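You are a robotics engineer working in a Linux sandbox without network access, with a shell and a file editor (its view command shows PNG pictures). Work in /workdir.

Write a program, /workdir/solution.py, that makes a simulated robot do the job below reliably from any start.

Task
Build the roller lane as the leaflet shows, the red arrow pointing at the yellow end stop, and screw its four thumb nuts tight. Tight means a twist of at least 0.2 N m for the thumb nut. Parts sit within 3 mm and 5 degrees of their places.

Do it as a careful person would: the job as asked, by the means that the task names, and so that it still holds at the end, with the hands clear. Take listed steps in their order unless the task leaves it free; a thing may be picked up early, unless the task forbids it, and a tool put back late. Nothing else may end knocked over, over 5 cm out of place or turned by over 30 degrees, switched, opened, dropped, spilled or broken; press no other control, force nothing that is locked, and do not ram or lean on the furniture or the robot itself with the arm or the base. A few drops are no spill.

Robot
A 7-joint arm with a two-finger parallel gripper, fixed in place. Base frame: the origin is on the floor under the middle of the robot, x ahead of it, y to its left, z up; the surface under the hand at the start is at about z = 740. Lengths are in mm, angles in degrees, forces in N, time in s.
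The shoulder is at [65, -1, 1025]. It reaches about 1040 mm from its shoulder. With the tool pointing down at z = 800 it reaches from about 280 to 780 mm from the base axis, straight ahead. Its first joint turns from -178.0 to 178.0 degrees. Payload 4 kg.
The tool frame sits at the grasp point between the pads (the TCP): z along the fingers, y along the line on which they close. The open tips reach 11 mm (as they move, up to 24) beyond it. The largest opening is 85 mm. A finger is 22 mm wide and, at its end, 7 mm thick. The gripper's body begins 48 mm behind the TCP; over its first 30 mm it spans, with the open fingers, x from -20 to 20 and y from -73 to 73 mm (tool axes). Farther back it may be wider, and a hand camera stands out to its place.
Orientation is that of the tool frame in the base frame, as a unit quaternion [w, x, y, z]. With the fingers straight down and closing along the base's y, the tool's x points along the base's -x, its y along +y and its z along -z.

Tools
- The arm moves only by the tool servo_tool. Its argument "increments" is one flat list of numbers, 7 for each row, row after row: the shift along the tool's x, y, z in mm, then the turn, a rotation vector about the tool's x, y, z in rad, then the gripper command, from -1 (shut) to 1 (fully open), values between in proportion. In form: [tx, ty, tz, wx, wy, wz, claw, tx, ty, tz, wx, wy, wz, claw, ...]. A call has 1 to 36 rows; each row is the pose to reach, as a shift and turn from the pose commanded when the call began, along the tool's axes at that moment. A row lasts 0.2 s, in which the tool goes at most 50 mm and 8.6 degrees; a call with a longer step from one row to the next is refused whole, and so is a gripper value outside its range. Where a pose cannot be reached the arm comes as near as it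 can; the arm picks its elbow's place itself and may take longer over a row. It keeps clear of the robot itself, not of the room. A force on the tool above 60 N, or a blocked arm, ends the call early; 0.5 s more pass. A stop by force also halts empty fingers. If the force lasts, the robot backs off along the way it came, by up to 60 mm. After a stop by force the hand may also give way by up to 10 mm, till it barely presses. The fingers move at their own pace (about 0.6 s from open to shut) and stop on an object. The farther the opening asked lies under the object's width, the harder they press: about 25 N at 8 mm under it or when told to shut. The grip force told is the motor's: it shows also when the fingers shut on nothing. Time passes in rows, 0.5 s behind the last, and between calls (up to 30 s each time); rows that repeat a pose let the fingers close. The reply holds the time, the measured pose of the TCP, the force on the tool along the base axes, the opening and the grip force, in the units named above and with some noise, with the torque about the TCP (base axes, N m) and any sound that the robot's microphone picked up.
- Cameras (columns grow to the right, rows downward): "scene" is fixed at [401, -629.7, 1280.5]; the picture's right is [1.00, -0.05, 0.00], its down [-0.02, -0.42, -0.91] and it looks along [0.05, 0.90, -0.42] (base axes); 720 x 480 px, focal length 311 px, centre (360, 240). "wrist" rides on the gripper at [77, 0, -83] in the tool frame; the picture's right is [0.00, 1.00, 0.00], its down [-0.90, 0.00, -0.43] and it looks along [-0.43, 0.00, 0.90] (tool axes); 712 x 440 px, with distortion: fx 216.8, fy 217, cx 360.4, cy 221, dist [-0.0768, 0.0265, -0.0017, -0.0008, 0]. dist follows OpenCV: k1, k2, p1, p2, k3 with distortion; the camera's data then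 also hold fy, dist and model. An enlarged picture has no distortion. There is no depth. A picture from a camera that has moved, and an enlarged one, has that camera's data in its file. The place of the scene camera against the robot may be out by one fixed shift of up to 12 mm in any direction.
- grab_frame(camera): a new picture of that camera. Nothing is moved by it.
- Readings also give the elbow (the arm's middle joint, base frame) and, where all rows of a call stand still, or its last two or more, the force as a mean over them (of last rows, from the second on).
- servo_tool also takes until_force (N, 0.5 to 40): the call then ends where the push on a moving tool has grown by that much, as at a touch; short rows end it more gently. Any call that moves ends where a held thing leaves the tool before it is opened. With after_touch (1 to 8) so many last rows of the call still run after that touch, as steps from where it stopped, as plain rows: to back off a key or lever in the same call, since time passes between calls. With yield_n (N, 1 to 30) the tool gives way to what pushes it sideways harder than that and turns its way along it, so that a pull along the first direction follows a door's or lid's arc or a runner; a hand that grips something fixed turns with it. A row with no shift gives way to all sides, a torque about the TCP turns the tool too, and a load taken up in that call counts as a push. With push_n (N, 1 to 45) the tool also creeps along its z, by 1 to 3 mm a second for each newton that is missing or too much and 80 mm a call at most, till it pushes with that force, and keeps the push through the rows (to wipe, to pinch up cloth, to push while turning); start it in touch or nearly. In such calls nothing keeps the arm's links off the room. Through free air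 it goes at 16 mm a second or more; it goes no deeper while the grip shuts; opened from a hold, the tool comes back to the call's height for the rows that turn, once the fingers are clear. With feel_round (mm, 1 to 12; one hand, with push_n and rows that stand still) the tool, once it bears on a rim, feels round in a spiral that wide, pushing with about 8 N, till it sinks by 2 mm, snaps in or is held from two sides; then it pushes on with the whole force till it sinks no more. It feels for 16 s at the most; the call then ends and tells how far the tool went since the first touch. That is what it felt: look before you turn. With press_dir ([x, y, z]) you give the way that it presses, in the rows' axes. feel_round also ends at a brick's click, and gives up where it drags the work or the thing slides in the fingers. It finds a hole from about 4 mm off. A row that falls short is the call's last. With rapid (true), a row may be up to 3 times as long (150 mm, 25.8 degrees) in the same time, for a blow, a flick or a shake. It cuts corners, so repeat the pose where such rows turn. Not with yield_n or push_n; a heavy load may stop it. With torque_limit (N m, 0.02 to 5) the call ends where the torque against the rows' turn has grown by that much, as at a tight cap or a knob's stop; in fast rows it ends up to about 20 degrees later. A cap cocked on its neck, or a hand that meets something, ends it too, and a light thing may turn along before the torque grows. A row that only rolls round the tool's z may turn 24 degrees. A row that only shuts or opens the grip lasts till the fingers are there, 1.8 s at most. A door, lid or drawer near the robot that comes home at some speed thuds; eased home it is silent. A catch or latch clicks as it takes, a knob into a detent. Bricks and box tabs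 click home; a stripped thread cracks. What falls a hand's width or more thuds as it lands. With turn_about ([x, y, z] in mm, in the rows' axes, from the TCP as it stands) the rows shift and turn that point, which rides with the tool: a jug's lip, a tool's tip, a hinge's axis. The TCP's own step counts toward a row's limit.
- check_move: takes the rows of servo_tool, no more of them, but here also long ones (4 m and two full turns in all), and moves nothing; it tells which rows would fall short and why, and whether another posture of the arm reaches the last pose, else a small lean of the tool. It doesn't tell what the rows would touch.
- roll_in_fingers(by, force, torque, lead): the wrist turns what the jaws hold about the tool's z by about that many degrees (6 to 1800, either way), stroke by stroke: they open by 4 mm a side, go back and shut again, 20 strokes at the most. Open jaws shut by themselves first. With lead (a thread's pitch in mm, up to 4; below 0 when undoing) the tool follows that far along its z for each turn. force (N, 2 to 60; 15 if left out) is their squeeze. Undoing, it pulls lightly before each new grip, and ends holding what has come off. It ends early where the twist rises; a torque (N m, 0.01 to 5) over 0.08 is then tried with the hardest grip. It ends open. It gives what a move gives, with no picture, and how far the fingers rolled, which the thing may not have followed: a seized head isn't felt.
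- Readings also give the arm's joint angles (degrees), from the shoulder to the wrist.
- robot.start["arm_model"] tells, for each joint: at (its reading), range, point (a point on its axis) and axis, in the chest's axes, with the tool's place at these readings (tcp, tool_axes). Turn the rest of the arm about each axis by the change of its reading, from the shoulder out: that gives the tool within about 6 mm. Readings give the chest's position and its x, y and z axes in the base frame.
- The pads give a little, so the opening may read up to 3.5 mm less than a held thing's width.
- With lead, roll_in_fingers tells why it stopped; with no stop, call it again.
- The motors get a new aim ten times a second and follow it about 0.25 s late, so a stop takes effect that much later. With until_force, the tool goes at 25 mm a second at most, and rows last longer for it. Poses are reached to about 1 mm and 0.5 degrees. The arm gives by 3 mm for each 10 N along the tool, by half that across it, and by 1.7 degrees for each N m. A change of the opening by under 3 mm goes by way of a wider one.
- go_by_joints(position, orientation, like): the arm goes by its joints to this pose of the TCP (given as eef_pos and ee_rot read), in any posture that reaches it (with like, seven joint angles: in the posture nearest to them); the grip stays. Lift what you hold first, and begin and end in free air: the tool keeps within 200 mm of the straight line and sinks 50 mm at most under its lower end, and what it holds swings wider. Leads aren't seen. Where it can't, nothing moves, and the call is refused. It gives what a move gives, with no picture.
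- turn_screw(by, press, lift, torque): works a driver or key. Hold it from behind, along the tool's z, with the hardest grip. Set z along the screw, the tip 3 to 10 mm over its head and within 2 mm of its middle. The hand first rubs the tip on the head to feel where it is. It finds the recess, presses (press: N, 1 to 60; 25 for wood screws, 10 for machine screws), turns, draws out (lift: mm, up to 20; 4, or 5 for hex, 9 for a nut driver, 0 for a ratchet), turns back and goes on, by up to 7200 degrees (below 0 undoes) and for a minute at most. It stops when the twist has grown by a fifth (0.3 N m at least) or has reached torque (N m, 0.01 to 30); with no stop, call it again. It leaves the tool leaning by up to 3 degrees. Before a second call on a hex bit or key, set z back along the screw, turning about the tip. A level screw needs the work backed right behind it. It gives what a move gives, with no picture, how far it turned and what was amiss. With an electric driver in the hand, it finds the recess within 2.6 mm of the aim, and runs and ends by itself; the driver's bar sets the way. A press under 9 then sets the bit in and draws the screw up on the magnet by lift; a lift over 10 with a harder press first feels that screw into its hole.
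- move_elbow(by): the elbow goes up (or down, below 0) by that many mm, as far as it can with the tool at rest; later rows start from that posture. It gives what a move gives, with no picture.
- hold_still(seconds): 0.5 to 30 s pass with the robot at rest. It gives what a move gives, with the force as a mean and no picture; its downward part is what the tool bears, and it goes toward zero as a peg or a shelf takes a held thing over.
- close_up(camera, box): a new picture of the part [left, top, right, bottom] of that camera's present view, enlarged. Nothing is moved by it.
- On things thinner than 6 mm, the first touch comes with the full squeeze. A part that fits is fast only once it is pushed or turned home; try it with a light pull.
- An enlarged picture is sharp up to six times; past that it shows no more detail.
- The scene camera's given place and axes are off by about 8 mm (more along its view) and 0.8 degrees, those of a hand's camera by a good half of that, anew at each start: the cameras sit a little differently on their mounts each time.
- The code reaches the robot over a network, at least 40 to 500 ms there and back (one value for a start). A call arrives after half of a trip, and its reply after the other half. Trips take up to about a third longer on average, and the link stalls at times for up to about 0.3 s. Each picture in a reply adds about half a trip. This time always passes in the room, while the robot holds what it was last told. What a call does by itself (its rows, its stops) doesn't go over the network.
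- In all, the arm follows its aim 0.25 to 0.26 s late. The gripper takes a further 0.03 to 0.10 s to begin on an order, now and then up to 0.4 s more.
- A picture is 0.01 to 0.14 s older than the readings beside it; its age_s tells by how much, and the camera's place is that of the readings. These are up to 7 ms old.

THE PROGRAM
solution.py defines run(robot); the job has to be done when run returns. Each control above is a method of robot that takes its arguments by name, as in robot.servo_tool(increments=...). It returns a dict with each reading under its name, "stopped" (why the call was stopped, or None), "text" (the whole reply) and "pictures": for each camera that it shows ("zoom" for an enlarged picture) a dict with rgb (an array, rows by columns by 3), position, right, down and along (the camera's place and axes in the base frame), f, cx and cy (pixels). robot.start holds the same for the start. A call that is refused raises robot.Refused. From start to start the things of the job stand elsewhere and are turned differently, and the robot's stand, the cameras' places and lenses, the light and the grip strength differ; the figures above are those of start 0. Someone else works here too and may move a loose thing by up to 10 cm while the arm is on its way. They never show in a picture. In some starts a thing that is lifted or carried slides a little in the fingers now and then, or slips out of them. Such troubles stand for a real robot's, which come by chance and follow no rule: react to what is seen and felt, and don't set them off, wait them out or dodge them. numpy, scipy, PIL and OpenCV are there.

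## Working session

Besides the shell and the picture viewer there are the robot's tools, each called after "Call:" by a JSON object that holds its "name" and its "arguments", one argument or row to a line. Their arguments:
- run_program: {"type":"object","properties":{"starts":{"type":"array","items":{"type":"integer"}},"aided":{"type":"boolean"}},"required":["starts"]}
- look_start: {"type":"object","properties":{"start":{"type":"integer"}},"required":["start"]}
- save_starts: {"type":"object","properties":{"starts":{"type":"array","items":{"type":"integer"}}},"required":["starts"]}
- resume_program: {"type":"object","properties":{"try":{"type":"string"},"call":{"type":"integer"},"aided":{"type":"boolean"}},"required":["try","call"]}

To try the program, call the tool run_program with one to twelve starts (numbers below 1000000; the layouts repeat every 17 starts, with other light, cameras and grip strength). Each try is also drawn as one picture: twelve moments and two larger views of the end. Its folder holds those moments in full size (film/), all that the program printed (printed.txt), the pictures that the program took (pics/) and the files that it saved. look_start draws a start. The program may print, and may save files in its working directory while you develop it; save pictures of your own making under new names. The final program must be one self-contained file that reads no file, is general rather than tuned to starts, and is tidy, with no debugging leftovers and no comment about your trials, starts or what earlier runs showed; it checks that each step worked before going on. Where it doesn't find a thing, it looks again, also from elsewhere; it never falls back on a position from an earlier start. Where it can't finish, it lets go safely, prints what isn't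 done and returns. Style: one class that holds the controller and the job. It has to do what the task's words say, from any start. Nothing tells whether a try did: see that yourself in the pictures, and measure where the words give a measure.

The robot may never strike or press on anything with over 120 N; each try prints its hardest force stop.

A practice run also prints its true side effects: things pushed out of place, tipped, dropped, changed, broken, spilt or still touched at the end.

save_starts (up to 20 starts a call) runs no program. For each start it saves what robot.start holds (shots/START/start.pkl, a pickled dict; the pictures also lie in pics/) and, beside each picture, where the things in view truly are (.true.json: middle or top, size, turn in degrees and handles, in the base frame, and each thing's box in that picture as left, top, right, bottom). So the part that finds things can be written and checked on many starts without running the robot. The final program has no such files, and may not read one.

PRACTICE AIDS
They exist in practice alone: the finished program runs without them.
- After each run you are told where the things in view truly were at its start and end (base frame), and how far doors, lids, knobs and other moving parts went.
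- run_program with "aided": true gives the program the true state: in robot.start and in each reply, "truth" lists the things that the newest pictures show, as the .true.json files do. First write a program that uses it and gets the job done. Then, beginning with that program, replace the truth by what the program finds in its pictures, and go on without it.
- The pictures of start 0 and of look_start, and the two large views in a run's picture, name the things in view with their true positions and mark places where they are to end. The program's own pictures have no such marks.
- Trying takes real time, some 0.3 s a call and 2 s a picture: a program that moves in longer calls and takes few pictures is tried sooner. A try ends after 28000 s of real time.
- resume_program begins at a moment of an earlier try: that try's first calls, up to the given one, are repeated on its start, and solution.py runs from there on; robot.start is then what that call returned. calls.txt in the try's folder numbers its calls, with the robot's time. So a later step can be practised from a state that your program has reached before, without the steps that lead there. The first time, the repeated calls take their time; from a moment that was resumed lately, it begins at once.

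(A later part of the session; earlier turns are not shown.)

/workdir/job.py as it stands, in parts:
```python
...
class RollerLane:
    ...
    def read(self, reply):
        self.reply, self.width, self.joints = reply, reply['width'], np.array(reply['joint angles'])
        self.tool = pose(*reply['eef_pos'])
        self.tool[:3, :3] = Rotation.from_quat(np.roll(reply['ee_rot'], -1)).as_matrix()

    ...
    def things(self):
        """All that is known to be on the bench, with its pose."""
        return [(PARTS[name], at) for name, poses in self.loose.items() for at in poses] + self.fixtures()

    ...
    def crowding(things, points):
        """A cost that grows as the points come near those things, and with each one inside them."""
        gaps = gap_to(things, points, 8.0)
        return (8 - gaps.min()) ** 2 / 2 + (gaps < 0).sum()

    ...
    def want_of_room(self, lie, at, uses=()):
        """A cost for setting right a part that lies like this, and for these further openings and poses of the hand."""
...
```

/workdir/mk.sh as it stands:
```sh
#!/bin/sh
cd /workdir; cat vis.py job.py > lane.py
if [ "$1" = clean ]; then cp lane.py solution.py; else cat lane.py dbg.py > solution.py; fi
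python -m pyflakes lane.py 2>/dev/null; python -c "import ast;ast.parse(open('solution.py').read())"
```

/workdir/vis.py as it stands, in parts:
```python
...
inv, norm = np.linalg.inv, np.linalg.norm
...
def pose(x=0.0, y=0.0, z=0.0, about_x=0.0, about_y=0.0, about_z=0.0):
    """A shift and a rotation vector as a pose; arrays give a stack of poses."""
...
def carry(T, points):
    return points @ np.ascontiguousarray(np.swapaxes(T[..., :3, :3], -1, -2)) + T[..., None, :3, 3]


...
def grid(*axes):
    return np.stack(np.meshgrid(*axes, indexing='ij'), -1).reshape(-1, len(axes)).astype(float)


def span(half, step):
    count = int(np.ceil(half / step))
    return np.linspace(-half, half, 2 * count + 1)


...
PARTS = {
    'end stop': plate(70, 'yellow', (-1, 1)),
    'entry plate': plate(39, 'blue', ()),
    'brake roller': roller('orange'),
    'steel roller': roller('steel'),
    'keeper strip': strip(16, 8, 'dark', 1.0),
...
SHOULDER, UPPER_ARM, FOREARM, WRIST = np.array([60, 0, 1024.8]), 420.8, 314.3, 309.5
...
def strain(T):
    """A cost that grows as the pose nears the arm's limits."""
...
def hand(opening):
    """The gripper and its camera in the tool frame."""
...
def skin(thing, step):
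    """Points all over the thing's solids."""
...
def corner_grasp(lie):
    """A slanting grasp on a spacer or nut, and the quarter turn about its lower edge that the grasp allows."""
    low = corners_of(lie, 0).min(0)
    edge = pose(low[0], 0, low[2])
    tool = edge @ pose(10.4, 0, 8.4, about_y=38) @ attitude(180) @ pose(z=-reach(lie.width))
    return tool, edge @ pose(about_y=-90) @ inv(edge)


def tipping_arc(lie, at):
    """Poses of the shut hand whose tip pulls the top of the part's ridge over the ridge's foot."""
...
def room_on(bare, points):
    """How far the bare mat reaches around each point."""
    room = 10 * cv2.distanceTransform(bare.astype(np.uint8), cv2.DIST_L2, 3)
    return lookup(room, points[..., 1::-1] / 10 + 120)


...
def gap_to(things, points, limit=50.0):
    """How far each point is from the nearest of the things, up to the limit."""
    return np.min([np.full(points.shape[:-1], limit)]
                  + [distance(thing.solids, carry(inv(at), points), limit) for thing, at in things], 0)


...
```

```bash
cd /workdir && sed -n 1,420p job.py
```

```text
# ------------------------------------------------------------------ the job

class Trouble(Exception):
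    """A step did not work out."""


class RollerLane:
    """Finds the frame and its parts with the hand camera and builds the lane."""

    def __init__(self, robot):
        self.robot, self.troubles = robot, (Trouble, robot.Refused)
        self.read(robot.start)
        self.aim, self.opening = self.tool, 85.0
        picture = robot.start['pictures']['wrist']
        self.camera = Record(mount=inv(self.tool) @ self.camera_pose(picture), f=picture['f'],
                             centre=np.array([picture['cx'], picture['cy']]),
                             size=np.array(picture['rgb'].shape[1::-1]), fix=np.eye(4), shift=np.zeros(3))
        self.mat, self.table = None, 740.0
        self.bench = self.bare = self.frame = self.leaflet = self.held = None
        self.loose = {name: [] for name in PARTS}
        self.placed, self.failed_grasps, self.last_seen = [], [], None

    # -------------------------------------------------------------- moving

    def read(self, reply):
        self.reply, self.width, self.joints = reply, reply['width'], np.array(reply['joint angles'])
        self.tool = pose(*reply['eef_pos'])
        self.tool[:3, :3] = Rotation.from_quat(np.roll(reply['ee_rot'], -1)).as_matrix()

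    def send(self, poses, trim=True, **guards):
        """Runs the tool through the poses and tells whether it came to the last.

        With trim, most of what the tool falls short of is made up for in the next move.
        """
        poses = list(poses) + [poses[-1]]
        for first in range(0, len(poses), 36):
            rows = np.array([np.r_[unpose(inv(self.aim) @ T), self.opening / 42.5 - 1]
                             for T in poses[first:first + 36]])
            rows[:, 3:6] = np.radians(rows[:, 3:6])
            self.read(self.robot.servo_tool(increments=rows.ravel().tolist(), **guards))
            goal = poses[first + len(rows) - 1]
            miss = unpose(inv(goal) @ self.tool)
            arrived = not self.reply['stopped'] and norm(miss[:3]) < 10 and norm(miss[3:]) < 4
            self.aim = goal @ pose(*miss * trim * (0.7 if norm(miss[:3]) < 2 else 1)) if arrived else self.tool
            self.check_hold()
            if not arrived:
                return False
        return True

    def line(self, goal, step=30.0, **options):
        """Moves the tool straight to the pose, by so many mm a row."""
        shift, turn = np.split(unpose(inv(self.aim) @ goal), 2)
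        count = int(max(norm(shift) / step, norm(turn) / 7)) + 1
        return self.send([self.aim @ pose(*np.r_[shift, turn] * k / count) for k in range(1, count + 1)], **options)

    def settle(self, goal, within=0.7):
        """Goes to the pose and corrects till the tool is there."""
        for _ in range(4):
            if not self.line(goal, 15):
                return False
            miss = unpose(inv(goal) @ self.tool)
            if norm(miss[:2]) < within and abs(miss[2]) < 1.5 and norm(miss[3:]) < 0.45:
                break
        return True

    def grip(self, opening):
        self.opening = float(np.clip(opening, 0, 85))
        rows = [0, 0, 0, 0, 0, 0, self.opening / 42.5 - 1] * 2
        self.read(self.robot.servo_tool(increments=rows))

    def load(self):
        """Force and moment on the tool at rest."""
        self.read(self.robot.hold_still(seconds=0.5))
        return np.r_[self.reply.get('mean force', self.reply['ft_force']), self.reply['moment']]

    def things(self):
        """All that is known to be on the bench, with its pose."""
        return [(PARTS[name], at) for name, poses in self.loose.items() for at in poses] + self.fixtures()

    def fixtures(self):
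        lane = [] if self.frame is None else [(assembly(self.placed), self.frame)]
        return lane + self.leaflets()

    def leaflets(self):
        return [] if self.leaflet is None else [(LEAFLET, self.leaflet @ LEAN)]

    def body(self):
        """Points on the hand and on what it holds, in the tool frame."""
        points = skin(hand(self.opening), 12)
        if self.held:
            points = np.vstack([points, carry(self.held.at, skin(self.held.thing, 12))])
        return points

    def safe_height(self, T):
        """The tool's height, turned like this, at which all it carries passes over the lane."""
        return self.table + 122 - (self.body() @ T[2, :3]).min()

    def travel(self, goal):
        """Up, across by way of a radius that keeps clear of the leaflet, and down to the pose."""
        start, end = to_polar(self.aim), to_polar(goal)
        up, over = start.copy(), end.copy()
        up[2], over[2] = max(start[2], self.safe_height(self.aim)), max(end[2], self.safe_height(goal))
        body, routes = self.body(), []
        for radius in (None, 620, 520, 420, 340):
            corners = [start, up, over, end]
            if radius:
                corners[2:2] = [np.r_[c[0], min(c[1], radius), c[2:]] for c in (up, over)]
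            path = [T for a, b in zip(corners, corners[1:]) for T in self.leg(a, b)] or [goal]
            room = gap_to(self.leaflets(), carry(np.array(path[::2]), body)).min()
            routes.append((len(path) / 10 + max(map(strain, path)) / 10 + max(45 - room, 0), path))
            if room >= 45 and routes[-1][0] < 10:
                break
        if not self.send(min(routes, key=lambda route: route[0])[1]):
            self.line(pose(z=15) @ self.aim)
            raise Trouble('the hand was stopped on its way')

    @staticmethod
    def leg(a, b):
        change = abs(b - a)
        length = norm([np.radians(change[0]) * max(a[1], b[1]), change[1], change[2]])
        turn = norm([b[0] - a[0] + b[3] - a[3], change[4] + change[5]]) + 0.05 * change[3]
        count = int(np.ceil(max(length / 40, turn / 7.5) - 0.02))
        return [from_polar(*a + (b - a) * k / count) for k in range(1, count + 1)]

    def rise(self):
        self.line(pose(z=max(self.safe_height(self.aim) - self.aim[2, 3], 0)) @ self.aim)

    def straighten_arm(self):
        """Brings the elbow back up when it has wandered aside."""
        joints = joints_for(self.aim)
        if joints is not None and (abs(self.joints - joints)[[0, 2, 4, 6]] > 30).any():
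            self.rise()
            self.swing(self.aim)

    def swing(self, goal):
        orientation = np.roll(Rotation.from_matrix(goal[:3, :3]).as_quat(), 1)
        try:
            self.read(self.robot.go_by_joints(position=goal[:3, 3].tolist(), orientation=orientation.tolist(),
                                              like=joints_for(goal).tolist()))
        except self.robot.Refused:
            return
        self.aim = self.tool

    # -------------------------------------------------------------- looking

    @staticmethod
    def camera_pose(picture):
        T = pose(*picture['position'])
        T[:3, :3] = Rotation.from_matrix(np.c_[picture['right'], picture['down'], picture['along']]).as_matrix()
        return T

    def look(self, points=None, box=(0, 0, 1, 1)):
        """A picture of that share of the hand camera's view, or just wide enough for the points."""
        size = self.camera.size
        middle, zoom = size * np.add(box[:2], box[2:]) / 2, box[2] - box[0]
        if points is not None:
            eye = Record(pose=self.tool @ self.camera.mount @ self.camera.fix, f=self.camera.f,
                         centre=self.camera.centre)
            pixels = np.clip(project(eye, points), 0, size)
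            middle = (pixels.min(0) + pixels.max(0)) / 2
            zoom = np.clip(1.1 * (np.ptp(pixels, axis=0) / size).max(), 0.2, 1)
        corner = np.clip(middle - zoom * size / 2, 0, size * (1 - zoom))
        box = np.round(np.r_[corner, corner + zoom * size]).astype(int).tolist()
        picture = self.robot.close_up(camera='wrist', box=box)['pictures']['zoom']
        view = Record(rgb=picture['rgb'], maps={}, told=self.camera_pose(picture), f=float(picture['f']),
                      tool=self.tool, centre=np.float32([picture['cx'], picture['cy']]), mat=self.mat,
                      size=np.array(picture['rgb'].shape[1::-1]), hiding=[(hand(self.width), self.tool)])
        if self.held:
            view.hiding.append((self.held.thing, self.tool @ self.held.at))
        self.correct([view])
        return view

    def look_at(self, thing, at, margin):
        return self.look(carry(at, corners_of(thing, margin)))

    def correct(self, views):
        for view in views:
            view.pose = pose(*-self.camera.shift) @ view.told @ self.camera.fix

    def pictures_from(self, stand):
        """A wide picture and two enlarged ones from that pose."""
        self.opening = 85.0
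        self.travel(stand)
        return [self.look(box=box) for box in ((0, 0, 1, 1), (0.25, 0, 0.75, 0.5), (0.25, 0.36, 0.75, 0.86))]

    def ease(self, T):
        """A cost for looking from this pose, which grows near the arm's limits and the leaflet."""
        return strain(T) + max(40 - gap_to(self.leaflets(), carry(T, self.body())).min(), 0)

    def stand_over(self, spot, turn):
        """A pose with the camera right above the spot."""
        stands = []
        for height in (170, 240, 310):
            T = attitude(heading(spot - SHOULDER[:2]) + 180 + turn, 15)
            T[:3, 3] = np.r_[spot - (T @ self.camera.mount)[:2, 3], self.table + height]
            stands.append(T)
        return min(stands, key=lambda T: self.ease(T) + abs(T[2, 3] - self.table - 240) / 20)

    def cells(self, pitch=20, margin=30):
        """Spots all over the bench."""
        spots = grid(span(1200, pitch), span(1200, pitch), [self.table])
        return spots[off_bench(self.bench, spots) < margin]

    def survey(self, first):
        """Pictures of the whole bench: from round the robot as far as it reaches, then along its near edge."""
        views, left = [], list(range(first - 175, 150, 35))
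        ahead = [first]
        while ahead:
            azimuth = min(ahead, key=lambda a: abs(a - to_polar(self.aim)[0]))
            left.remove(azimuth)
            views += self.pictures_from(from_polar(azimuth, 400, 1035, 0, 31, 0))
            self.mat = mat_colour(views)
            for view in views:
                view.mat, view.maps = self.mat, {}
            self.bench = find_bench(views[::3], self.table)
            ahead = [a for a in left if off_bench(self.bench, from_polar(a, 620, 0, 0, 0, 0)[:3, 3]) < 100]
        *outward, away = max(self.bench, key=lambda side: off_bench(side[None], SHOULDER))
        edge = pose(*SHOULDER, about_z=heading(outward)) @ pose(-away - outward @ SHOULDER[:2])
        for side in (1, -1) if (inv(edge) @ self.aim)[1, 3] > 0 else (-1, 1):
            views += self.pictures_from(self.stand_over((edge @ pose(-40, 160 * side))[:2, 3], -90 * side))
        return views

    def find_leaflet(self, views, frame):
        behind = frame @ pose(about_z=180 * (frame[:2, 1] @ frame[:2, 3] < 0))
        best = behind @ pose(y=240)
        for x, y, turn, step in ((200, 150, 45, 10), (12, 12, 4, 3)):
            poses = best @ pose(*grid(span(x, 1.5 * step), span(y, step), [0], [0], [0], span(turn, step / 3)).T)
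            score = sum(colour_score(view, LEAFLET, poses @ LEAN) for view in views[::3])
            best = poses[score.argmax()]
        self.leaflet = best

    def find_parts(self, views):
        """Lists the loose parts, the grey ones last as they are the least sure."""
        for name in sorted(PARTS, key=lambda n: (PARTS[n].colour in ('steel', 'dark', 'white'), -PARTS[n].radius)):
            thing, loose, wanted = PARTS[name], self.loose[name], len(dict(STEPS)[name])
            for seen in sightings(views, thing, self.cells(), self.things(), wanted):
                sure = seen.score > (0.72 if thing.colour == 'steel' else 0.88)
                if len(loose) < wanted and sure and not overlaps(thing, seen.at, self.things()):
                    loose.append(seen.at)

    def views_of(self, at, points, stands):
        """Pictures of the points from above that pose, with the hand turned and tilted as far as it is easy."""
        azimuth, radius = to_polar(at)[:2]
        views = []
        for yaw, pitch, height in stands:
            options = [(back / 20 + up / 15 + 20 * less,
                        from_polar(azimuth, radius - back, self.table + height + up, yaw * (1 - less), pitch, 0))
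                       for back, up, less in product((0, -40, 30, 60, 90, 150, 220), (0, 50, 110), (0, 0.3))]
            self.travel(min(options, key=lambda option: option[0] + self.ease(option[1]))[1])
            self.load()
            views.append(self.look(points))
        return views

    def frame_views(self, frame, stands):
        return self.views_of(frame, carry(frame @ pose(z=-20), corners_of(FRAME, -40)), stands)

    def calibrate(self, arrow):
        """Measures the frame and how the camera sits on the hand, first by the arrow, then by all edges."""
        views = self.frame_views(arrow, [(90, -20, 160), (90, 25, 195), (0, 0, 180), (0, 22, 160),
                                         (-90, 25, 195), (-90, -20, 160)])
        told = np.concatenate([view.told[:3, 3] - view.tool[:3, 3] for view in views])
        mixing = np.vstack([np.c_[view.tool[:3, :3], np.eye(3)] for view in views])
        self.camera.shift = np.linalg.lstsq(mixing, told, rcond=None)[0][3:]
        self.correct(views)
        cells = carry(arrow, grid(span(20, 20), span(20, 20), [0]))
        guesses = [guess for view in views for guess in candidates(view, ARROW, cells, most=1)]
        arrow = max(guesses, key=lambda guess: guess[0], default=(0, arrow))[1]
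        corners, near, seen = np.array(ARROW_SHAPE), arrow @ pose(*grid(span(20, 1), span(20, 1), [0]).T), []
        for view in views:
            score = colour_score(view, ARROW, near)
            at = near[score > score.max() - 0.02].mean(0)
            at, contrast, _ = fit_edges([view], ARROW, at, [3, 3, 5, 0, 0, 3])
            if contrast > 0.55:
                seen.append((view, project(view, carry(at, corners))))
        if len(seen) < len(views) - 2:
            return False

        def misses(x):
            self.camera.fix = pose(*x[:6])
            self.correct(views)
            points = carry(arrow @ pose(*x[6:9], about_z=x[9]), corners)
            pixels = [(project(view, points) - found).ravel() for view, found in seen]
            return np.concatenate(pixels + [x[:3] / 10, x[3:6] / 2])

        x = np.zeros(10)
        for _ in range(4):
            slope = np.array([misses(x + d) - misses(x - d) for d in 0.1 * np.eye(10)]).T / 0.2
            x -= np.linalg.lstsq(slope, misses(x), rcond=None)[0]
        if misses(x).std() > 1:
            self.camera.fix = np.eye(4)
            return False
        frame = arrow @ pose(*x[6:9], about_z=x[9])
        for _ in range(3):
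            frame, contrast, fix = fit_edges(views, FRAME, frame, [2, 2, 2, 0, 0, 1], mount_slack=[3, 3, 3, 1, 1, 1])
            self.camera.fix = self.camera.fix @ fix
            self.correct(views)
        if contrast > 0.55:
            self.frame, self.table = frame, frame[2, 3]
        return contrast > 0.55

    def get_bearings(self):
        """Finds the frame, the leaflet and the parts."""
        azimuth, _, height = to_polar(self.aim)[:3]
        self.line(pose(z=max(1060 - height, 0)) @ self.aim)
        self.swing(from_polar(np.clip(azimuth, -55, 85), 400, 1060, 0, 31, 0))
        for first in (15, 32, -5, 45):
            try:
                views = self.survey(first)
                for arrow in sightings(views, ARROW, self.cells(), [], 1)[:2]:
                    self.find_leaflet(views, arrow.at)
                    if self.calibrate(arrow.at):
                        return self.take_stock(views)
            except self.troubles as trouble:
                print(trouble)
            self.leaflet = None
        raise Trouble('the frame was not found')

    def take_stock(self, views):
        """Goes over the pictures of the bench again, now that the camera is measured."""
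        self.correct(views)
        self.find_leaflet(views, self.frame)
        self.bare, self.last_seen = bare_mat(views[::3], self.table), self.frame[:2, 3]
        for view in views:
            view.hiding += self.fixtures()
        self.find_parts(views)

    def frame_in_place(self, view):
        """Whether the picture shows the frame where it was."""
        at, contrast, _ = fit_edges([view], assembly(self.placed), self.frame, [1, 1, 0, 0, 0, 0.3])
        moved = unpose(inv(self.frame) @ at)
        return contrast > 0.48 and norm(moved[:2]) + 2.5 * abs(moved[5]) < 2.5

    def measure_frame(self):
        """Measures the frame anew, searching for it if it has been moved."""
        lane = assembly(self.placed)
        for _ in range(3):
            views = self.frame_views(self.frame, [(60, 20, 215), (0, 15, 200), (-60, 20, 215)])
            frame, contrast, _ = fit_edges(views, lane, self.frame, [2, 2, 0, 0, 0, 1])
            if contrast > 0.55:
                self.frame = frame
                return
            for half, step, turn in ((120, 6, 25), (7, 1.5, 3)):
                offsets = grid(span(half, step), span(half, step), [0], [0], [0], span(turn, step / 2.5))
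                self.frame = search_edges(views[1:2], lane, self.frame, offsets, blur=0.6 * step, most=1)[0]
        raise Trouble('the frame is no longer to be seen')

    # -------------------------------------------------------------- picking

    @staticmethod
    def crowding(things, points):
        """A cost that grows as the points come near those things, and with each one inside them."""
        gaps = gap_to(things, points, 8.0)
        return (8 - gaps.min()) ** 2 / 2 + (gaps < 0).sum()

    def besides(self, at):
        """All known things but the part at that pose."""
        return [(thing, where) for thing, where in self.things()
                if thing.colour is None or norm(where[:3, 3] - at[:3, 3]) > 8]

    def plan_grasp(self, thing, at, turn=None):
        """The easiest way to take the part that keeps the hand clear of all else and has not failed before."""
        turns = range(0, 360, 15 if thing.form == 'sleeve' else 180)
        rolls = {'sleeve': (0,), 'strip': (0, -8, 8)}.get(thing.form, (0, -8, 8, -16, 16, -24, 24))
        wide = thing.width + (26 if thing.form == 'plate' else 12)
        fingers = {opening: skin(hand(opening), 5) for opening in (wide, wide - 5)}
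        others, options = self.besides(at), []
        for angles in product(turns, (0, -10, 10, -20, 20, -30, 30), rolls):
            approach, hold = grasp(thing, *angles)
            tool = at @ approach
            cost = strain(tool) + strain(pose(z=110) @ tool) + abs(angles[1]) / 2 + abs(angles[2])
            cost += sum(30 * np.exp(-norm(unpose(inv(failed) @ tool) / 20) ** 2) for failed in self.failed_grasps)
            if turn is not None:
                cost += 10 * (abs(to_polar(tool)[3] - turn) > 10)
            options += [Record(cost=cost + wide - opening, tool=tool, approach=approach, hold=hold, pitch=angles[1],
                               opening=opening, back=-tool[:3, 2] if abs(tool[2, 1]) > 0.05 else UP)
                        for opening in fingers]
        best = None
        for option in sorted(options, key=lambda o: o.cost):
            if best and option.cost >= best.cost:
                break
            option.points = carry(option.tool, fingers[option.opening])
            option.cost += self.crowding(others, option.points) + max(self.table - option.points[:, 2].min(), 0) ** 2
            option.cost += 12 * hidden(pose(z=45) @ option.tool @ self.camera.mount, thing, at, self.fixtures())
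            best = option if not best or option.cost < best.cost else best
        return best

    def find_exactly(self, name, at, earlier=()):
        """The exact pose of the loose part that should lie about there, and the picture of it."""
        thing = PARTS[name]
        view = self.look_at(thing, at, 10 if earlier else 25)
        view.hiding += self.fixtures()
        found = locate([*earlier, view], thing, at, self.table, *((8, 4, 2) if earlier else (40, 9, 7)))
        contrast = fit_edges([view], thing, found.at, [1, 1, 0, 0, 0, 0])[1]
        judged = not earlier or hidden(view.pose, thing, at, self.fixtures()) < 0.3
        if judged and (contrast < 0.48 or found.colour < 0.2 or overlaps(thing, found.at, self.fixtures())):
            raise Trouble(f'the {name} is not where it was seen')
        if judged and name == 'thumb nut' and colour_share(view, 'red', found.at, circle(6.2, 16)) < 0.6:
            raise Trouble(f'the {name} is not the right way up')
        return found.at, view

    def pick(self, name):
        """Takes one part of this kind from the bench, looking at it twice on the way.

        The easiest comes first, unless the growing lane would be in the way of another.
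        """
        thing = PARTS[name]
        self.straighten_arm()
        plans = [self.plan_grasp(thing, at) for at in self.loose[name]]
        grown = [(assembly(self.placed + [(name, place) for place in dict(STEPS)[name]]), self.frame)]
        choice = int(np.argmin([plan.cost + norm(plan.tool[:2, 3]) / 50 - 2 * self.crowding(grown, plan.points)
                                for plan in plans]))
        at, plan = self.loose[name].pop(choice), plans[choice]
        self.last_seen, self.opening = at[:2, 3], 70.0
        for _ in range(3):
            self.travel(pose(z=150 if thing.form == 'strip' else 110) @ plan.tool)
            at, far = self.find_exactly(name, at)
            looked, plan = plan, self.plan_grasp(thing, at, to_polar(self.aim)[3])
            if norm(unpose(inv(looked.tool) @ plan.tool)[3:]) < 12:
```

```bash
cd /workdir && sed -n 420,803p job.py
```

```text
            if norm(unpose(inv(looked.tool) @ plan.tool)[3:]) < 12:
                break
        self.opening = plan.opening
        self.line(pose(*plan.back * 45) @ plan.tool)
        at, _ = self.find_exactly(name, at, [far])
        self.take(name, thing, at, plan, at)

    def fetch(self, name, thing, at, plan, origin):
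        """Goes to the part and takes it without a further look."""
        self.opening = plan.opening
        self.travel(pose(*plan.back * 45) @ at @ plan.approach)
        self.take(name, thing, at, plan, origin)

    def take(self, name, thing, at, plan, origin):
        """Closes the fingers on the part at that pose and lifts it; origin is where it may be set down."""
        tool = at @ plan.approach
        self.settle(pose(*plan.back * 28) @ tool, 1.0)
        if self.line(tool, 5, until_force=6) or self.tool[2, 3] < tool[2, 3] + 2:
            self.grip(0)
        if self.opening or abs(self.width - thing.width) > 2.5:
            self.failed_grasps.append(tool)
            self.grip(plan.opening)
            self.line(pose(*plan.back * 45) @ tool)
            raise Trouble(f'the fingers did not get the {name}')
        off = (inv(tool) @ self.tool)[:3, 3]
        self.held = Record(name=name, thing=thing, origin=origin, pitch=plan.pitch,
                           at=pose(-off[0], 0, -off[2]) @ inv(plan.hold))
        self.line(pose(*plan.back * 45) @ self.aim, 12)

    def check_hold(self):
        if self.held and abs(self.width - self.held.thing.width) > 3.5:
            back = self.last_seen - self.tool[:2, 3]
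            self.last_seen = self.tool[:2, 3] + back * 100 / max(norm(back), 200)
            name, self.held = self.held.name, None
            raise Trouble(f'the {name} slipped out of the fingers')

    def measure_hold(self):
        """Looks how the upright part lies between the fingers and allows for it if it has slid."""
        held, long = self.held, bool(self.held.thing.radius)
        at, pads = self.tool @ held.at, self.tool @ pose(z=reach(self.width) - 6, about_y=-held.pitch)
        view = self.look_at(held.thing, at, 12)
        view.hiding = view.hiding[:1]
        offsets = grid(span(7, 1), [0], span(7, 1), [0], span(4 * long, 1), [0])
        fits = []
        for guess in [at] + search_edges([view], held.thing, at, offsets, pads, 0.7):
            found, contrast, _ = fit_edges([view], held.thing, guess, [1, 0.3, 2, 0, long, 0.1 * long], pads)
            slide = unpose(inv(pads) @ found @ inv(at) @ pads) * (1, 0, 1, 0, 1, 0)
            fits.append((contrast - norm(slide * (0.025, 0, 0.012, 0, 0.02, 0)), slide))
        score, slide = max(fits, key=lambda fit: fit[0])
        if score > 0.4:
            slide *= abs(slide) > (2, 0, 2.5, 0, 2.5, 0)
            held.at = inv(self.tool) @ pads @ pose(*slide) @ inv(pads) @ at

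    def let_go(self):
        self.grip(self.held.thing.width + 8)
        self.held = None

    def set_down(self):
        """Sets the held part down on the place kept for it."""
        origin = self.held.origin
        down = origin @ inv(self.held.at)
        self.travel(pose(z=30) @ down)
        self.last_seen = origin[:2, 3]
        self.line(pose(z=-4) @ down, 2, until_force=4)
        self.let_go()
        self.line(pose(z=30) @ self.aim, 10)
        self.rise()

    # -------------------------------------------------------------- lost and fallen parts

    def study(self, name, spot, half):
        """Looks from three sides for parts of this kind within so far of the spot, however they may lie."""
        self.straighten_arm()
        around, wide, self.opening = np.r_[spot, self.table], min(half + 20 + PARTS[name].radius, 190), 85.0
        views = self.views_of(pose(*around), around + grid([-wide, wide], [-wide, wide], [0, 50]),
                              [(0, 10, 170), (-100, 10, 170), (100, 10, 170)])
        self.bare |= bare_mat(views, self.table)
        for view in views:
            view.hiding += self.fixtures()
        known = self.things() + [(PARTS[other], self.frame @ place) for other, place in self.placed]
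        return fallen_parts(views, name, around, half, known)

    def search(self, name):
        """Looks for one more such part, first where the last was seen, and makes it ready to be picked."""
        spots = sorted(self.cells(220, 80)[:, :2], key=lambda spot: norm(spot - self.last_seen))
        for spot in [self.last_seen] + spots + [spot + 110 for spot in spots]:
            if off_bench(self.bench, spot) < 80 and norm(spot - SHOULDER[:2]) < 1000:
                try:
                    if any(self.rescue(name, seen.at[:2, 3]) for seen in self.study(name, spot, 160)[:2]):
                        return
                except self.troubles as trouble:
                    print(trouble)
                    self.free_hand()

    def rescue(self, name, spot):
        """Gets the part at the spot to lie the right way up on the bench, and tells whether it does."""
        self.last_seen = spot
        for attempt in range(10):
            found = self.study(name, self.last_seen, 60 if attempt else 20)
            if not found:
                return False
            lie, at, self.last_seen = found[0].thing, found[0].at, found[0].at[:2, 3]
            rest = at_rest(lie, at, self.table)
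            if lie is PARTS[name] and rest is not None and (found[0].colour > 0.3 or attempt):
                self.loose[name].append(rest)
                return True
            try:
                if lie is PARTS[name] or rest is None or self.want_of_room(lie, rest) > 25:
                    plan = self.plan_grasp(lie, at)
                    self.fetch(name, lie, at, plan, self.clear_spot(lie, plan))
                    self.set_down()
                elif lie.form == 'on side':
                    self.tip_over(lie, at)
                else:
                    self.tumble(name, lie, rest)
            except self.troubles as trouble:
                print(trouble)
                self.free_hand()
        return False

    def want_of_room(self, lie, at, uses=()):
        """A cost for setting right a part that lies like this, and for these further openings and poses of the hand."""
        if lie.form == 'on side':
            uses = [*uses, *((0, tool) for tool in tipping_arc(lie, at)[[0, -1]])]
        elif not any(lie is part for part in PARTS.values()):
            tool, turn = corner_grasp(lie)
            uses = [*uses, (lie.width + 12, at @ tool), (lie.width + 12, at @ turn @ tool)]
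        points = np.vstack([carry(at, skin(lie, 12))] + [carry(tool, skin(hand(gap), 12)) for gap, tool in uses])
        cluttered = (points[:, 2] < self.table + 25) & (gap_to([(lie, at)], points) > 12) & (room_on(self.bare, points) < 1)
        return (sum(strain(tool) + strain(pose(z=110) @ tool) for _, tool in uses) / 2
                + self.crowding(self.things(), points) + 2 * cluttered.sum())

    def clear_spot(self, lie, plan):
        """A pose on the bare mat in which to set down a part that is taken like this, with room to set it right."""
        free = gap_to(self.things(), grid(span(1200, 10), span(1200, 10), [self.table + 10])) > 12
        cells = self.cells(20, -30) + (0, 0, lie.rests[-1])
        places = np.vstack([pose(*cells.T, 0, 0, turn) for turn in range(0, 360, 30)])
        room = room_on(self.bare & free.reshape(self.bare.shape), carry(places, skin(lie, 12)[::3])).min(1)
        out, away = (norm(places[:, :2, 3] - spot, axis=1) for spot in (SHOULDER[:2], self.last_seen))
        costs = np.maximum(55 - room, 0) ** 2 / 60 + 100 * (room < 10) + np.maximum(abs(out - 520) - 150, 0) / 10
        best = np.inf, 0
        for cost, k in sorted(zip(costs + away / 100, range(len(places))))[:800]:
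            if cost < best[0]:
                best = min(best, (cost + self.want_of_room(lie, places[k], [(plan.opening, places[k] @ plan.hold)]), k))
        return places[best[1]]

    def tumble(self, name, lie, at):
        """Gives a spacer or nut a quarter turn: takes it with the hand slanting one way, sets it down the other."""
        tool, turn = corner_grasp(lie)
        self.fetch(name, lie, at, Record(approach=tool, hold=tool, pitch=0, opening=lie.width + 12, back=UP), at @ turn)
        self.set_down()

    def tip_over(self, lie, at):
        """Stands a plate on its foot, or lays a strip on its face, with the tips of the shut fingers."""
        arc, self.opening = tipping_arc(lie, at), 0.0
        self.travel(pose(z=40) @ arc[0])
        self.settle(pose(z=12) @ arc[0])
        if not self.line(pose(z=-6) @ arc[0], 1.5, until_force=3):
            self.send(pose(z=np.clip(self.tool[2, 3] - arc[0, 2, 3], -4, 2) - 1.5) @ arc, trim=False)
        self.line(pose(*25 * UP - 12 * at[:3, 1]) @ self.aim, 8)
        self.rise()

    # -------------------------------------------------------------- fitting

    def plan_place(self, place):
        """The place, turned the way that suits the hand best."""
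        thing, fingers = self.held.thing, skin(hand(self.held.thing.width + 8), 5)

        def cost(option):
            tool = self.frame @ option @ inv(self.held.at)
            return strain(tool) + strain(pose(z=80) @ tool) + self.crowding(self.things(), carry(tool, fingers))

        return min((place @ pose(about_z=turn) for turn in range(0, 360, 30 if thing.form == 'sleeve' else 180)),
                   key=cost)

    def over(self, place, height):
        """The tool's pose that has the held part so far above its place."""
        return self.frame @ place @ pose(z=height) @ inv(self.held.at)

    def jiggle(self, place, height, size):
        """Circles the held part about the place, so that it slides off an edge that it rests on."""
        k = np.arange(1, 31) / 30
        swell = size * np.minimum(2 * np.sin(np.pi * k), 1)
        turn = swell * np.sin(4 * np.pi * k) * 0.35 * bool(self.held.thing.radius)
        circles = pose(swell * np.cos(6 * np.pi * k), swell * np.sin(6 * np.pi * k), about_z=turn)
        self.send([self.over(place @ T, height) for T in circles], trim=False)

    def lower(self, place, end, seat):
        """Lowers the part to that height or onto its seat, jiggling it under a light push where it catches.

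        A part that could only catch far above its seat may end a little high, having slid in the fingers.
        """
        strip, goal = self.held.thing.form == 'strip', end - 2.5 * seat
        allowed = 3 if seat else 1.5
        for size in (1.3, 1.9, 2.6, 3.4, None):
            self.line(self.over(place, goal), 3, trim=False, until_force=6 if strip else 12)
            load = self.load() - self.held.load
            now = unpose(inv(self.frame @ place) @ self.tool @ self.held.at)
            caught = strip and not seat and (abs(load[3:] @ self.tool[:3, 1]) > 0.15 or load[2] > 3)
            if now[2] < end + allowed and not caught:
                return
            if size:
                self.jiggle(place, max(goal, now[2] - 2.5), size)
            if seat and place[2, 3] < THREAD_END - 20:
                allowed = 6.5
        raise Trouble(f'the {self.held.name} does not go in')

    def insert(self, place):
        """Brings the held part into its place and lets go of it."""
        thing = self.held.thing
        place = self.plan_place(place)
        tip, thread, ledge = np.array([STUD_TIP, THREAD_START, THREAD_END]) - place[2, 3]
        clear = {'plate': 35, 'roller': 22}.get(thing.form, tip)
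        self.travel(self.over(place, clear + 30))
        if not self.frame_in_place(self.look()):
            self.measure_frame()
            self.travel(self.over(place, clear + 30))
        self.line(self.over(place, clear + 12))
        self.measure_hold()
        self.settle(self.over(place, clear + 4))
        self.held.load = self.load()
        for height in (tip - 6, ledge - 4) if thing.form == 'strip' else ():
            self.lower(place, height, seat=False)
        self.lower(place, thread if self.held.name == 'thumb nut' else 0, seat=True)
        self.let_go()

    def inspect(self, name, place):
        """Backs away from the part just let go and tells where it is, looking from other sides when in doubt."""
        thing, at = PARTS[name], self.frame @ place
        self.line(pose(z=25) @ self.aim, 10)
        self.opening = 70.0
        self.line(pose(z=40) @ self.aim, 15)
        self.line(pose(z=50) @ self.aim)
        long, yaw, views = bool(thing.radius), to_polar(self.aim)[3], []
        offsets = grid(span(6 * long, 1.5), [0], np.arange(0, 16, 1.5), [0], span(5 * long, 1.25), [0])
        for turn in (0, 50, 100):
            if turn:
                self.roll(yaw - np.copysign(turn, yaw))
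            views.append(self.look_at(thing, at, 15))
            views[-1].hiding += self.fixtures()
            guesses = [at] + (search_edges(views, thing, at, offsets, most=2) if turn else [])
            fits = [fit_edges(views, thing, guess, [2, 2, 2, 0, long, long]) for guess in guesses]
            found, contrast, _ = max(fits, key=lambda fit: fit[1])
            if contrast > 0.55 and self.sits(name, place, found):
                break
        if contrast < 0.45:
            raise Trouble(f'the {name} is not seen in its place')
        return found

    def sits(self, name, place, at):
        """Whether a part at that pose is home. Only the plates have room to be off along themselves."""
        off = unpose(inv(self.frame @ place) @ at)
        return off[2] < 5 and abs(off[4]) < 3.5 and (PARTS[name].form != 'plate' or abs(off[0]) < 2.2)

    def set_in(self, place):
        """Puts the held part into its place, and takes it out again to do better where it isn't home."""
        name, origin = self.held.name, self.held.origin
        for retakes in (2, 1, 0):
            self.insert(place)
            at = self.inspect(name, place)
            if self.sits(name, place, at):
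                return
            if retakes:
                plan = self.plan_grasp(PARTS[name], at, to_polar(self.aim)[3])
                self.fetch(name, PARTS[name], at, plan, origin)
        print(f'the {name} may not be quite home')

    def roll(self, yaw, step=22.0, sink=0.0, **guards):
        """Turns the tool about itself to that yaw and tells how far it went clockwise."""
        before = to_polar(self.aim)[3]
        shares = np.linspace(0, 1, int(abs(yaw - before) / step) + 2)[1:]
        self.send(self.aim @ pose(z=sink * shares, about_z=(before - yaw) * shares), **guards)
        return before - to_polar(self.tool)[3]

    def screw_on(self, place):
        """Sets the held nut on its stud, runs it down with long turns of the wrist and tells whether it got tight."""
        nut = PARTS['thumb nut']
        centre = to_polar(self.frame @ place @ pose(z=4.5 + reach(nut.width)))[:3]
        needed, wound = 0.7 * 360 * (THREAD_START - place[2, 3]) / THREAD_PITCH, 0.0

        def wind(way, torque):
            self.roll(110 * way)
            self.settle(from_polar(*centre, 110 * way, 0, 0))
            self.grip(nut.width - 5)
            if self.width < nut.width - 4:
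                self.grip(nut.width + 10)
                raise Trouble('the thumb nut is not on its stud')
            angle = self.roll(-110 * way, 8, way * THREAD_PITCH * 220 / 360, torque_limit=torque)
            self.grip(nut.width + 10)
            return angle

        self.insert(place)
        self.grip(nut.width + 12)
        self.line(from_polar(*centre, to_polar(self.aim)[3], 0, 0), 10)
        for _ in range(20):
            stroke_angle = wind(1, 0.12)
            wound += stroke_angle
            if stroke_angle < 200:
                if wound > needed:
                    break
                wound += wind(-1, 0.4)
        tight = wound > needed and self.tighten(centre, NUT_TORQUE, 360)
        if tight:
            self.tighten(centre, NUT_TORQUE + 0.1, 45)
        self.line(pose(z=45) @ self.aim, 10)
        return tight

    def tighten(self, centre, torque, most):
        """Turns the nut by so many degrees at most and tells whether the twist rose to that torque."""
        width = PARTS['thumb nut'].width
        for _ in range(5):
            self.roll(60)
            self.settle(from_polar(*centre, 60, 0, 0))
            self.grip(width - 5)
            self.read(self.robot.roll_in_fingers(by=most, force=15, torque=torque, lead=THREAD_PITCH))
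            self.aim, reply = self.tool, self.reply
            self.grip(width + 12)
            if 'torque asked' in (reply['stopped'] or ''):
                return True
            most -= abs(reply.get('fingers rolled', 0))
            if most < 10:
                break
        return False

    def free_hand(self):
        """Takes the hand up after a step that failed, and sets down what it still holds."""
        for _ in range(3):
            try:
                self.rise()
                if self.held:
                    self.set_down()
                return
            except self.troubles as trouble:
                print(trouble)

    def to_do(self):
        return [name for name, places in STEPS for _ in places][len(self.placed):]

    def fit(self, name, place):
        """Puts one part in its place, with more tries where a step fails, and tells whether it is there."""
        for attempt in range(12):
            try:
                if not self.loose[name] or attempt and len(self.loose[name]) < self.to_do().count(name):
                    self.search(name)
                if not self.loose[name]:
                    return False
                self.pick(name)
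                if name == 'thumb nut':
                    return self.screw_on(place)
                self.set_in(place)
                return True
            except self.troubles as trouble:
                print(trouble)
                self.free_hand()
        return False

    def build(self):
        try:
            self.get_bearings()
            for name, places in STEPS:
                if name in ('keeper strip', 'spacer', 'thumb nut'):
                    self.measure_frame()
                for place in places:
                    if not self.fit(name, place):
                        raise Trouble(f'the {name} could not be fitted')
                    self.placed.append((name, place))
            print('The lane is built and its four nuts are tight.')
        except self.troubles as trouble:
            print(f'Stopped: {trouble}. Not done: {", ".join(self.to_do())}.')
        self.withdraw()

    def withdraw(self):
        """Takes the empty hand up and away from the work."""
        try:
            self.free_hand()
            self.grip(max(self.opening, self.width + 8))
            self.rise()
            self.travel(from_polar(to_polar(self.aim)[0], 400, 1000, 0, 0, 0))
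        except self.troubles as trouble:
            print(trouble)


def run(robot):
    RollerLane(robot).build()
```

```bash
cd /workdir && cat dbg.py exp7.py /tmp/t.py
```

```text
# ---- development hooks
import resource as _rs, pickle as _pk, traceback as _tb, builtins as _b, time as _time
np.set_printoptions(precision=2,suppress=True,linewidth=250)
_LOG=open('log.txt','w');_ST=Record(n=0,me=None,truth=None,depth=0,rolled=[])
def log(*a): _b.print(f"{_ST.me.reply['time'] if _ST.me else 0:.0f}",' '.join(' '.join(str(x) for x in a).split()),file=_LOG,flush=True)
def print(*a): log('PRINT',*a);_b.print(f"{_ST.me.reply['time']:.0f}",*a)
def _u(T): return unpose(T).round(1)
def _tr(name,near):
    t=_ST.truth
    if not t:return None
    t=[x for x in (t['things'] if isinstance(t,dict) else t) if x['name']==name]
    if not t:return None
    x=min(t,key=lambda x:norm(np.array(x['centre'])-near));return x if norm(np.array(x['centre'])-near)<150 else None
def _mid(thing,at):
    lo=np.min([m-h for m,h,_ in thing.solids],0);hi=np.max([m+h for m,h,_ in thing.solids],0);return carry(at,((lo+hi)/2)[None])[0]
def _err(name,at,axes=None,thing=None):
    c=_mid(thing or PARTS[name],at);x=_tr(name,c)
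    if not x:return ''
    return f"TRUE-off {((at if axes is None else axes)[:3,:3].T@(x['centre']-c)).round(1)} tilt {x.get('tilt')}"
class _Rob:
    def __init__(s,r): s._r=r
    def __getattr__(s,k):
        f=getattr(s._r,k)
        if k in('start','Refused'):return f
        def g(**kw):
            o=f(**kw);_ST.n+=1
            if k=='roll_in_fingers':_ST.rolled.append((o.get('fingers rolled'),o.get('strokes')))
            if k=='close_up':_ST.truth=o.get('truth')
            elif o.get('stopped') or 'sound' in o['text'] or 'heard' in o['text']: log('   !',k,o.get('stopped') and o['stopped'][:70],[l for l in o['text'].split('\n') if 'sound' in l or 'heard' in l])
            return o
        return g
_fe=fit_edges
def fit_edges(views,thing,at,*a,**k):
    r=_fe(views,thing,at,*a,**k);_ST.last=(r[1],_u(inv(at)@r[0]));return r
_lo=locate
def locate(views,thing,at,*a):
    f=_lo(views,thing,at,*a)
    if len(a)==4:
        name=[n for n in PARTS if PARTS[n] is thing][0]
        log('  locate',[v.id for v in views],f'{f.contrast:.2f} {f.colour:.2f}',_u(f.at)[[0,1,2,5]],'moved',_u(inv(at)@f.at)[[0,1,2,5]],_err(name,f.at))
    return f
_KNOWN={}
def _watch(me):
    t=_ST.truth
    if not t:return
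    for x in (t['things'] if isinstance(t,dict) else t):
        L=_KNOWN.setdefault(x['name'],[]);c=np.array(x['centre'])
        if me.held and norm(c-me.tool[:3,3])<90 and x['name']==me.held.name:continue
        if not any(norm(c-y)<4 for y in L):
            L.append(c)
            if me.frame is not None and me.last_seen is not None:
                q=carry(inv(me.frame),c[None])[0]
                if abs(q[0])>190 or abs(q[1])>90 or x['name']=='lane frame':log('  NEWPOS',x['name'],c,x.get('yaw'),'tilt',x.get('tilt'))
class Dbg(RollerLane):
    def look(s,*a,**k):
        v=super().look(*a,**k);v.id=_ST.n;v.truth_=_ST.truth;_watch(s)
        d={k:x for k,x in vars(v).items() if k not in('log','maps','rgb','hiding')}
        d.update(jpg=cv2.imencode('.jpg',v.rgb,[1,97,cv2.IMWRITE_JPEG_SAMPLING_FACTOR,cv2.IMWRITE_JPEG_SAMPLING_FACTOR_444])[1],width=s.width,truth=_ST.truth,frame=s.frame,table=s.table,leaflet=s.leaflet,placed=list(s.placed),held=s.held and (s.held.name,s.held.at),fix=s.camera.fix,shift=s.camera.shift,t=s.reply['time'])
        _pk.dump(d,open(f'v{v.id:04d}.pkl','wb'));return v
    def send(s,poses,*a,**k):
        r=None
        try: r=super().send(poses,*a,**k);return r
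        finally: log('    mv',len(poses),poses[-1][:3,3].round(1),'miss',_u(inv(poses[-1])@s.tool),r,'F',s.reply['ft_force'],s.reply['moment'],'w',s.width,s.joints.round().astype(int))
    def check_hold(s):
        h=s.held
        try: super().check_hold()
        except Trouble:
            log('  LOST at',_u(s.tool@h.at)[:3],'from',_u(h.origin)[:3],'call',_ST.n);raise
    def study(s,name,spot,half):
        t=_time.process_time();F=super().study(name,spot,half)
        log('  study',_ST.n,np.round(spot),half,f'{_time.process_time()-t:.0f}s',*[f"| L{[l is f.thing for l in LIES[name]].index(True)} {f.score:.2f} c{f.colour:.1f} {(f.at[:3,3]-(0,0,s.table)).round()} t{np.degrees(np.arccos(min(f.at[2,2],1))):.0f}{' R'*(at_rest(f.thing,f.at,s.table) is not None)} {_err(name,f.at,thing=f.thing)}" for f in F[:2]]);return F
    def clear_spot(s,lie,plan):
        t=_time.process_time();p=super().clear_spot(lie,plan);log('  clear_spot',_u(p)[[0,1,5]],f'grasp {plan.cost:.0f} room {s.want_of_room(lie,p,[(plan.opening,p@plan.hold)]):.0f} {_time.process_time()-t:.0f}s');return p
    def tumble(s,n,lie,at): log('  tumble',_ST.n,f'{s.want_of_room(lie,at):.0f}');super().tumble(n,lie,at)
    def tip_over(s,lie,at): log('  tip_over',_ST.n,f'{s.want_of_room(lie,level(at)):.0f}');super().tip_over(lie,at)
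    def jiggle(s,p,h,size):
        log('  jiggle',f'{h:.1f}',size);super().jiggle(p,h,size)
    def load(s):
        r=super().load();log('    load',r.round(2));return r
    def swing(s,g):
        j=s.joints;super().swing(g);log('swing',j.round(),s.joints.round())
    def calibrate(s,a):
        r=super().calibrate(a);x=_tr('lane frame',a[:3,3]);log('calibrate',r,_ST.last[0],_u(s.camera.fix),s.camera.shift,s.frame is not None and _u(s.frame),x and (x['centre'],x['yaw']));return r
    def find_parts(s,v,*a):
        t=_time.process_time();super().find_parts(v,*a);log('parts',v[0].id,f'{_time.process_time()-t:.0f}s',_rs.getrusage(0).ru_maxrss//1024,{n[:3]:[a[:2,3].round().astype(int).tolist() for a in s.loose[n]] for n in PARTS if s.loose[n]})
    def frame_in_place(s,v):
        r=super().frame_in_place(v);log('  frame_in_place',v.id,r,f'{_ST.last[0]:.2f}',_ST.last[1][[0,1,5]]);return r
    def measure_frame(s):
        f=s.frame;super().measure_frame();x=_tr('lane frame',f[:3,3]);log('measure_frame',_ST.n,f'{_ST.last[0]:.2f}',_u(inv(f)@s.frame)[[0,1,5]],_u(s.frame)[[0,1,5]],x and (x['centre'],x['yaw']))
    def measure_hold(s,*a):
        h=s.held.at;super().measure_hold(*a);d=_u(inv(h)@s.held.at)
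        log('  hold',_ST.n,f'{_ST.last[0]:.2f}',('APPLIED',d) if abs(d).max()>.1 else '',_err(s.held.name,s.tool@h),'w',s.width)
    def plan_grasp(s,thing,at,turn=None):
        p=super().plan_grasp(thing,at,turn)
        if turn is not None:log('  plan',to_polar(p.tool)[3:].round(),p.opening,f'{p.cost:.0f}')
        return p
    def pick(s,n):
        log('PICK',n,'call',_ST.n);super().pick(n)
    def lower(s,place,*a,**k):
        t=s.reply['time'];super().lower(place,*a,**k);log('  lowered',np.round(a[:1],1),_u(inv(s.frame@place)@s.tool@s.held.at),f"{s.reply['time']-t:.0f}s")
    def roll(s,*a,**k):
        r=super().roll(*a,**k)
        if k:_ST.turns.append(round(r))
        return r
    def screw_on(s,p):
        _ST.turns=[];r=super().screw_on(p);log('  screwed',r,_ST.turns);return r
    def tighten(s,c,t,m):
        r=super().tighten(c,t,m);log('  tighten',t,r,_ST.rolled);_ST.rolled=[];return r
    def inspect(s,n,p):
        n0=_ST.n
        try: r=super().inspect(n,p)
        finally: log('  seen',_ST.n,_ST.n-n0,f'{_ST.last[0]:.2f}',_err(n,s.frame@p))
        if not s.sits(n,p,r) or PARTS[n].form=='plate':log('   off',_u(inv(s.frame@p)@r))
        return r
    def withdraw(s):
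        super().withdraw();log('END',_ST.n,_rs.getrusage(0).ru_maxrss//1024,f'cpu {_time.process_time():.0f}')

def run(robot):
    me=_ST.me=Dbg(_Rob(robot))
    try: me.build()
    except Exception: log(_tb.format_exc());raise

def drop_on_way(me,goal,rng,frac=None):
    """lets go of the held part somewhere on its way"""
    paths=[];send=me.send;me.send=lambda p,*a,**k:paths.append(p) or True
    try: me.travel(goal)
    finally: del me.send
    path=paths[0];k=max(1,int(len(path)*(rng.uniform(0.1,1) if frac is None else frac)))
    if k>30: me.send(path[:k-8]);path=path[k-8:];k=8
    held=me.held;me.held=None
    rows=np.array([np.r_[unpose(inv(me.aim)@T),(0 if i<k-1 else held.thing.width+14)/42.5-1] for i,T in enumerate(path[:k+1]+[path[:k+1][-1]])])
    rows[:,3:6]=np.radians(rows[:,3:6]);me.read(me.robot.servo_tool(increments=rows.ravel().tolist()));me.aim=me.tool
    me.opening=85.;me.line(pose(z=40)@me.aim);me.robot.hold_still(seconds=3)
    return (path[k-1]@held.at)[:3,3]
def run(robot):
    me=_ST.me=Dbg(_Rob(robot));rng=np.random.default_rng(int(abs(me.tool[1,3])*10)+SEED)
    try:
        me.get_bearings()
        for name in NAMES:
            try:
                if not me.loose[name]:continue
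                me.pick(name);pl=dict(STEPS)[name];place=me.plan_place(pl[rng.integers(len(pl))])
                p=drop_on_way(me,me.over(place,70),rng,rng.uniform(.1,.8));me.last_seen=p[:2]
                n=len(me.loose[name]);t=me.reply['time'];log('DROP',name,p.round(),'call',_ST.n)
                me.cells_=me.cells;me.cells=lambda pitch=20,margin=30:me.cells_(pitch,margin) if pitch<100 else np.array(sorted(me.cells_(pitch,margin),key=lambda c:norm(c[:2]-p[:2]))[:2])
                try: me.search(name)
                finally: del me.cells
                log('RESULT',name,len(me.loose[name])>n,round(me.reply['time']-t))
            except me.troubles as e: log('ERR',e);me.free_hand()
        me.withdraw()
    except Exception: log(_tb.format_exc());raise
import sys;sys.path.insert(0,'/workdir')
from lane import *
import pickle,time,vt
class R:
    start=pickle.load(open('/workdir/shots/6/start.pkl','rb'));Refused=KeyError
for r in ['018_start120','018_start131','018_start125','018_start119']:
    me=RollerLane(R);I=vt.ids(r);k=[i for i in range(1,len(I)-1) if I[i]-I[i-1]>=2 and I[i+1]-I[i]>=2][0]
    V=[vt.lv(r,n) for n in I[:k]];L=vt.lv(r,I[-1]);me.camera.fix,me.camera.shift,me.frame,me.table=L.fix,L.shift,L.frame,L.table
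    for v in V:v.mat=L.mat
    me.bench=find_bench(V[:-6][::3],740);me.take_stock(V)
    print(r,sum(map(len,me.loose.values())),me.bare.sum())
    for n in LIES:
        for lie in LIES[n]:
            if n in('steel roller','keeper strip'):continue
            t=time.time();at=me.frame@pose(0,0,lie.rests[-1]+8,about_z=20);plan=me.plan_grasp(lie,at);p=me.clear_spot(lie,plan)
            print(' ',n[:3],lie.form,f'{plan.cost:.0f}',unpose(p)[[0,1,5]].round(),f'{me.want_of_room(lie,p,[(plan.opening,p@plan.hold)]):.0f}',f'{time.time()-t:.0f}s',end=';')
    print()
```

```bash
cd /workdir && python - <<'E'
import re
s=open('job.py').read()
a=s.index("    def want_of_room");b=s.index("    def tumble")
new='''    def want_of_room(self, lie, at, uses=(), limit=np.inf):
        """A cost, exact up to the limit, for setting right a part that lies like this.

        uses are further openings and poses of the hand that need room there.
        """
        if lie.form == 'on side':
            uses = [*uses, *((0, tool) for tool in tipping_arc(lie, at)[[0, -1]])]
        elif not any(lie is part for part in PARTS.values()):
            tool, turn = corner_grasp(lie)
            uses = [*uses, (lie.width + 12, at @ tool), (lie.width + 12, at @ turn @ tool)]
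        cost = sum(strain(tool) + strain(pose(z=110) @ tool) for _, tool in uses) / 2
        if cost > limit:
            return cost
        points = np.vstack([carry(at, skin(lie, 12))] + [carry(tool, skin(hand(gap), 12)) for gap, tool in uses])
        low = points[(points[:, 2] < self.table + 25) & (gap_to([(lie, at)], points) > 12)]
        return cost + self.crowding(self.things(), points) + 2 * (room_on(self.bare, low) < 1).sum()

    def clear_spot(self, lie, plan):
        """A pose on the bare mat in which to set down a part that is taken like this, with room to set it right."""
        free = gap_to(self.things(), grid(span(1200, 10), span(1200, 10), [self.table + 10])) > 12
        cells = self.cells(25, -30) + (0, 0, lie.rests[-1])
        cells = cells[abs(norm(cells[:, :2] - SHOULDER[:2], axis=1) - 540) < 220]
        places = np.vstack([pose(*cells.T, 0, 0, turn) for turn in range(0, 360, 30)])
        room = room_on(self.bare & free.reshape(self.bare.shape), carry(places, skin(lie, 12)[::3])).min(1)
        away = norm(places[:, :2, 3] - self.last_seen, axis=1)
        costs = np.maximum(55 - room, 0) ** 2 / 100 + 100 * (room < 10) + away / 100
        least, best = np.inf, places[0]
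        for k in np.argsort(costs)[:3000]:
            if costs[k] < least - 3:
                uses = [(plan.opening, places[k] @ plan.hold)]
                cost = costs[k] + self.want_of_room(lie, places[k], uses, least - costs[k])
                least, best = (cost, places[k]) if cost < least else (least, best)
        return best

'''
open('job.py','w').write(s[:a]+new+s[b:])
E
./mk.sh; time python /tmp/t.py
```

```text
018_start120 20 6260Traceback (most recent call last):
  File "/tmp/t.py", line 15, in <module>
    t=time.time();at=me.frame@pose(0,0,lie.rests[-1]+8,about_z=20);plan=me.plan_grasp(lie,at);p=me.clear_spot(lie,plan)
                                                                                                ~~~~~~~~~~~~~^^^^^^^^^^
  File "/workdir/lane.py", line 1344, in clear_spot
    cost = costs[k] + self.want_of_room(lie, places[k], uses, least - costs[k])
                      ~~~~~~~~~~~~~~~~~^^^^^^^^^^^^^^^^^^^^^^^^^^^^^^^^^^^^^^^^
  File "/workdir/lane.py", line 1329, in want_of_room
    return cost + self.crowding(self.things(), points) + 2 * (room_on(self.bare, low) < 1).sum()
                                                              ~~~~~~~^^^^^^^^^^^^^^^^
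  File "/workdir/lane.py", line 452, in room_on
    return lookup(room, points[..., 1::-1] / 10 + 120)
  File "/workdir/lane.py", line 385, in lookup
    values = cv2.remap(image, padded, None, cv2.INTER_LINEAR)
cv2.error: OpenCV(4.12.0) /io/opencv/modules/imgproc/src/imgwarp.cpp:1703: error: (-215:Assertion failed) !_map1.empty() in function 'remap'


real	0m25.426s
user	0m26.825s
sys	0m0.391s
```

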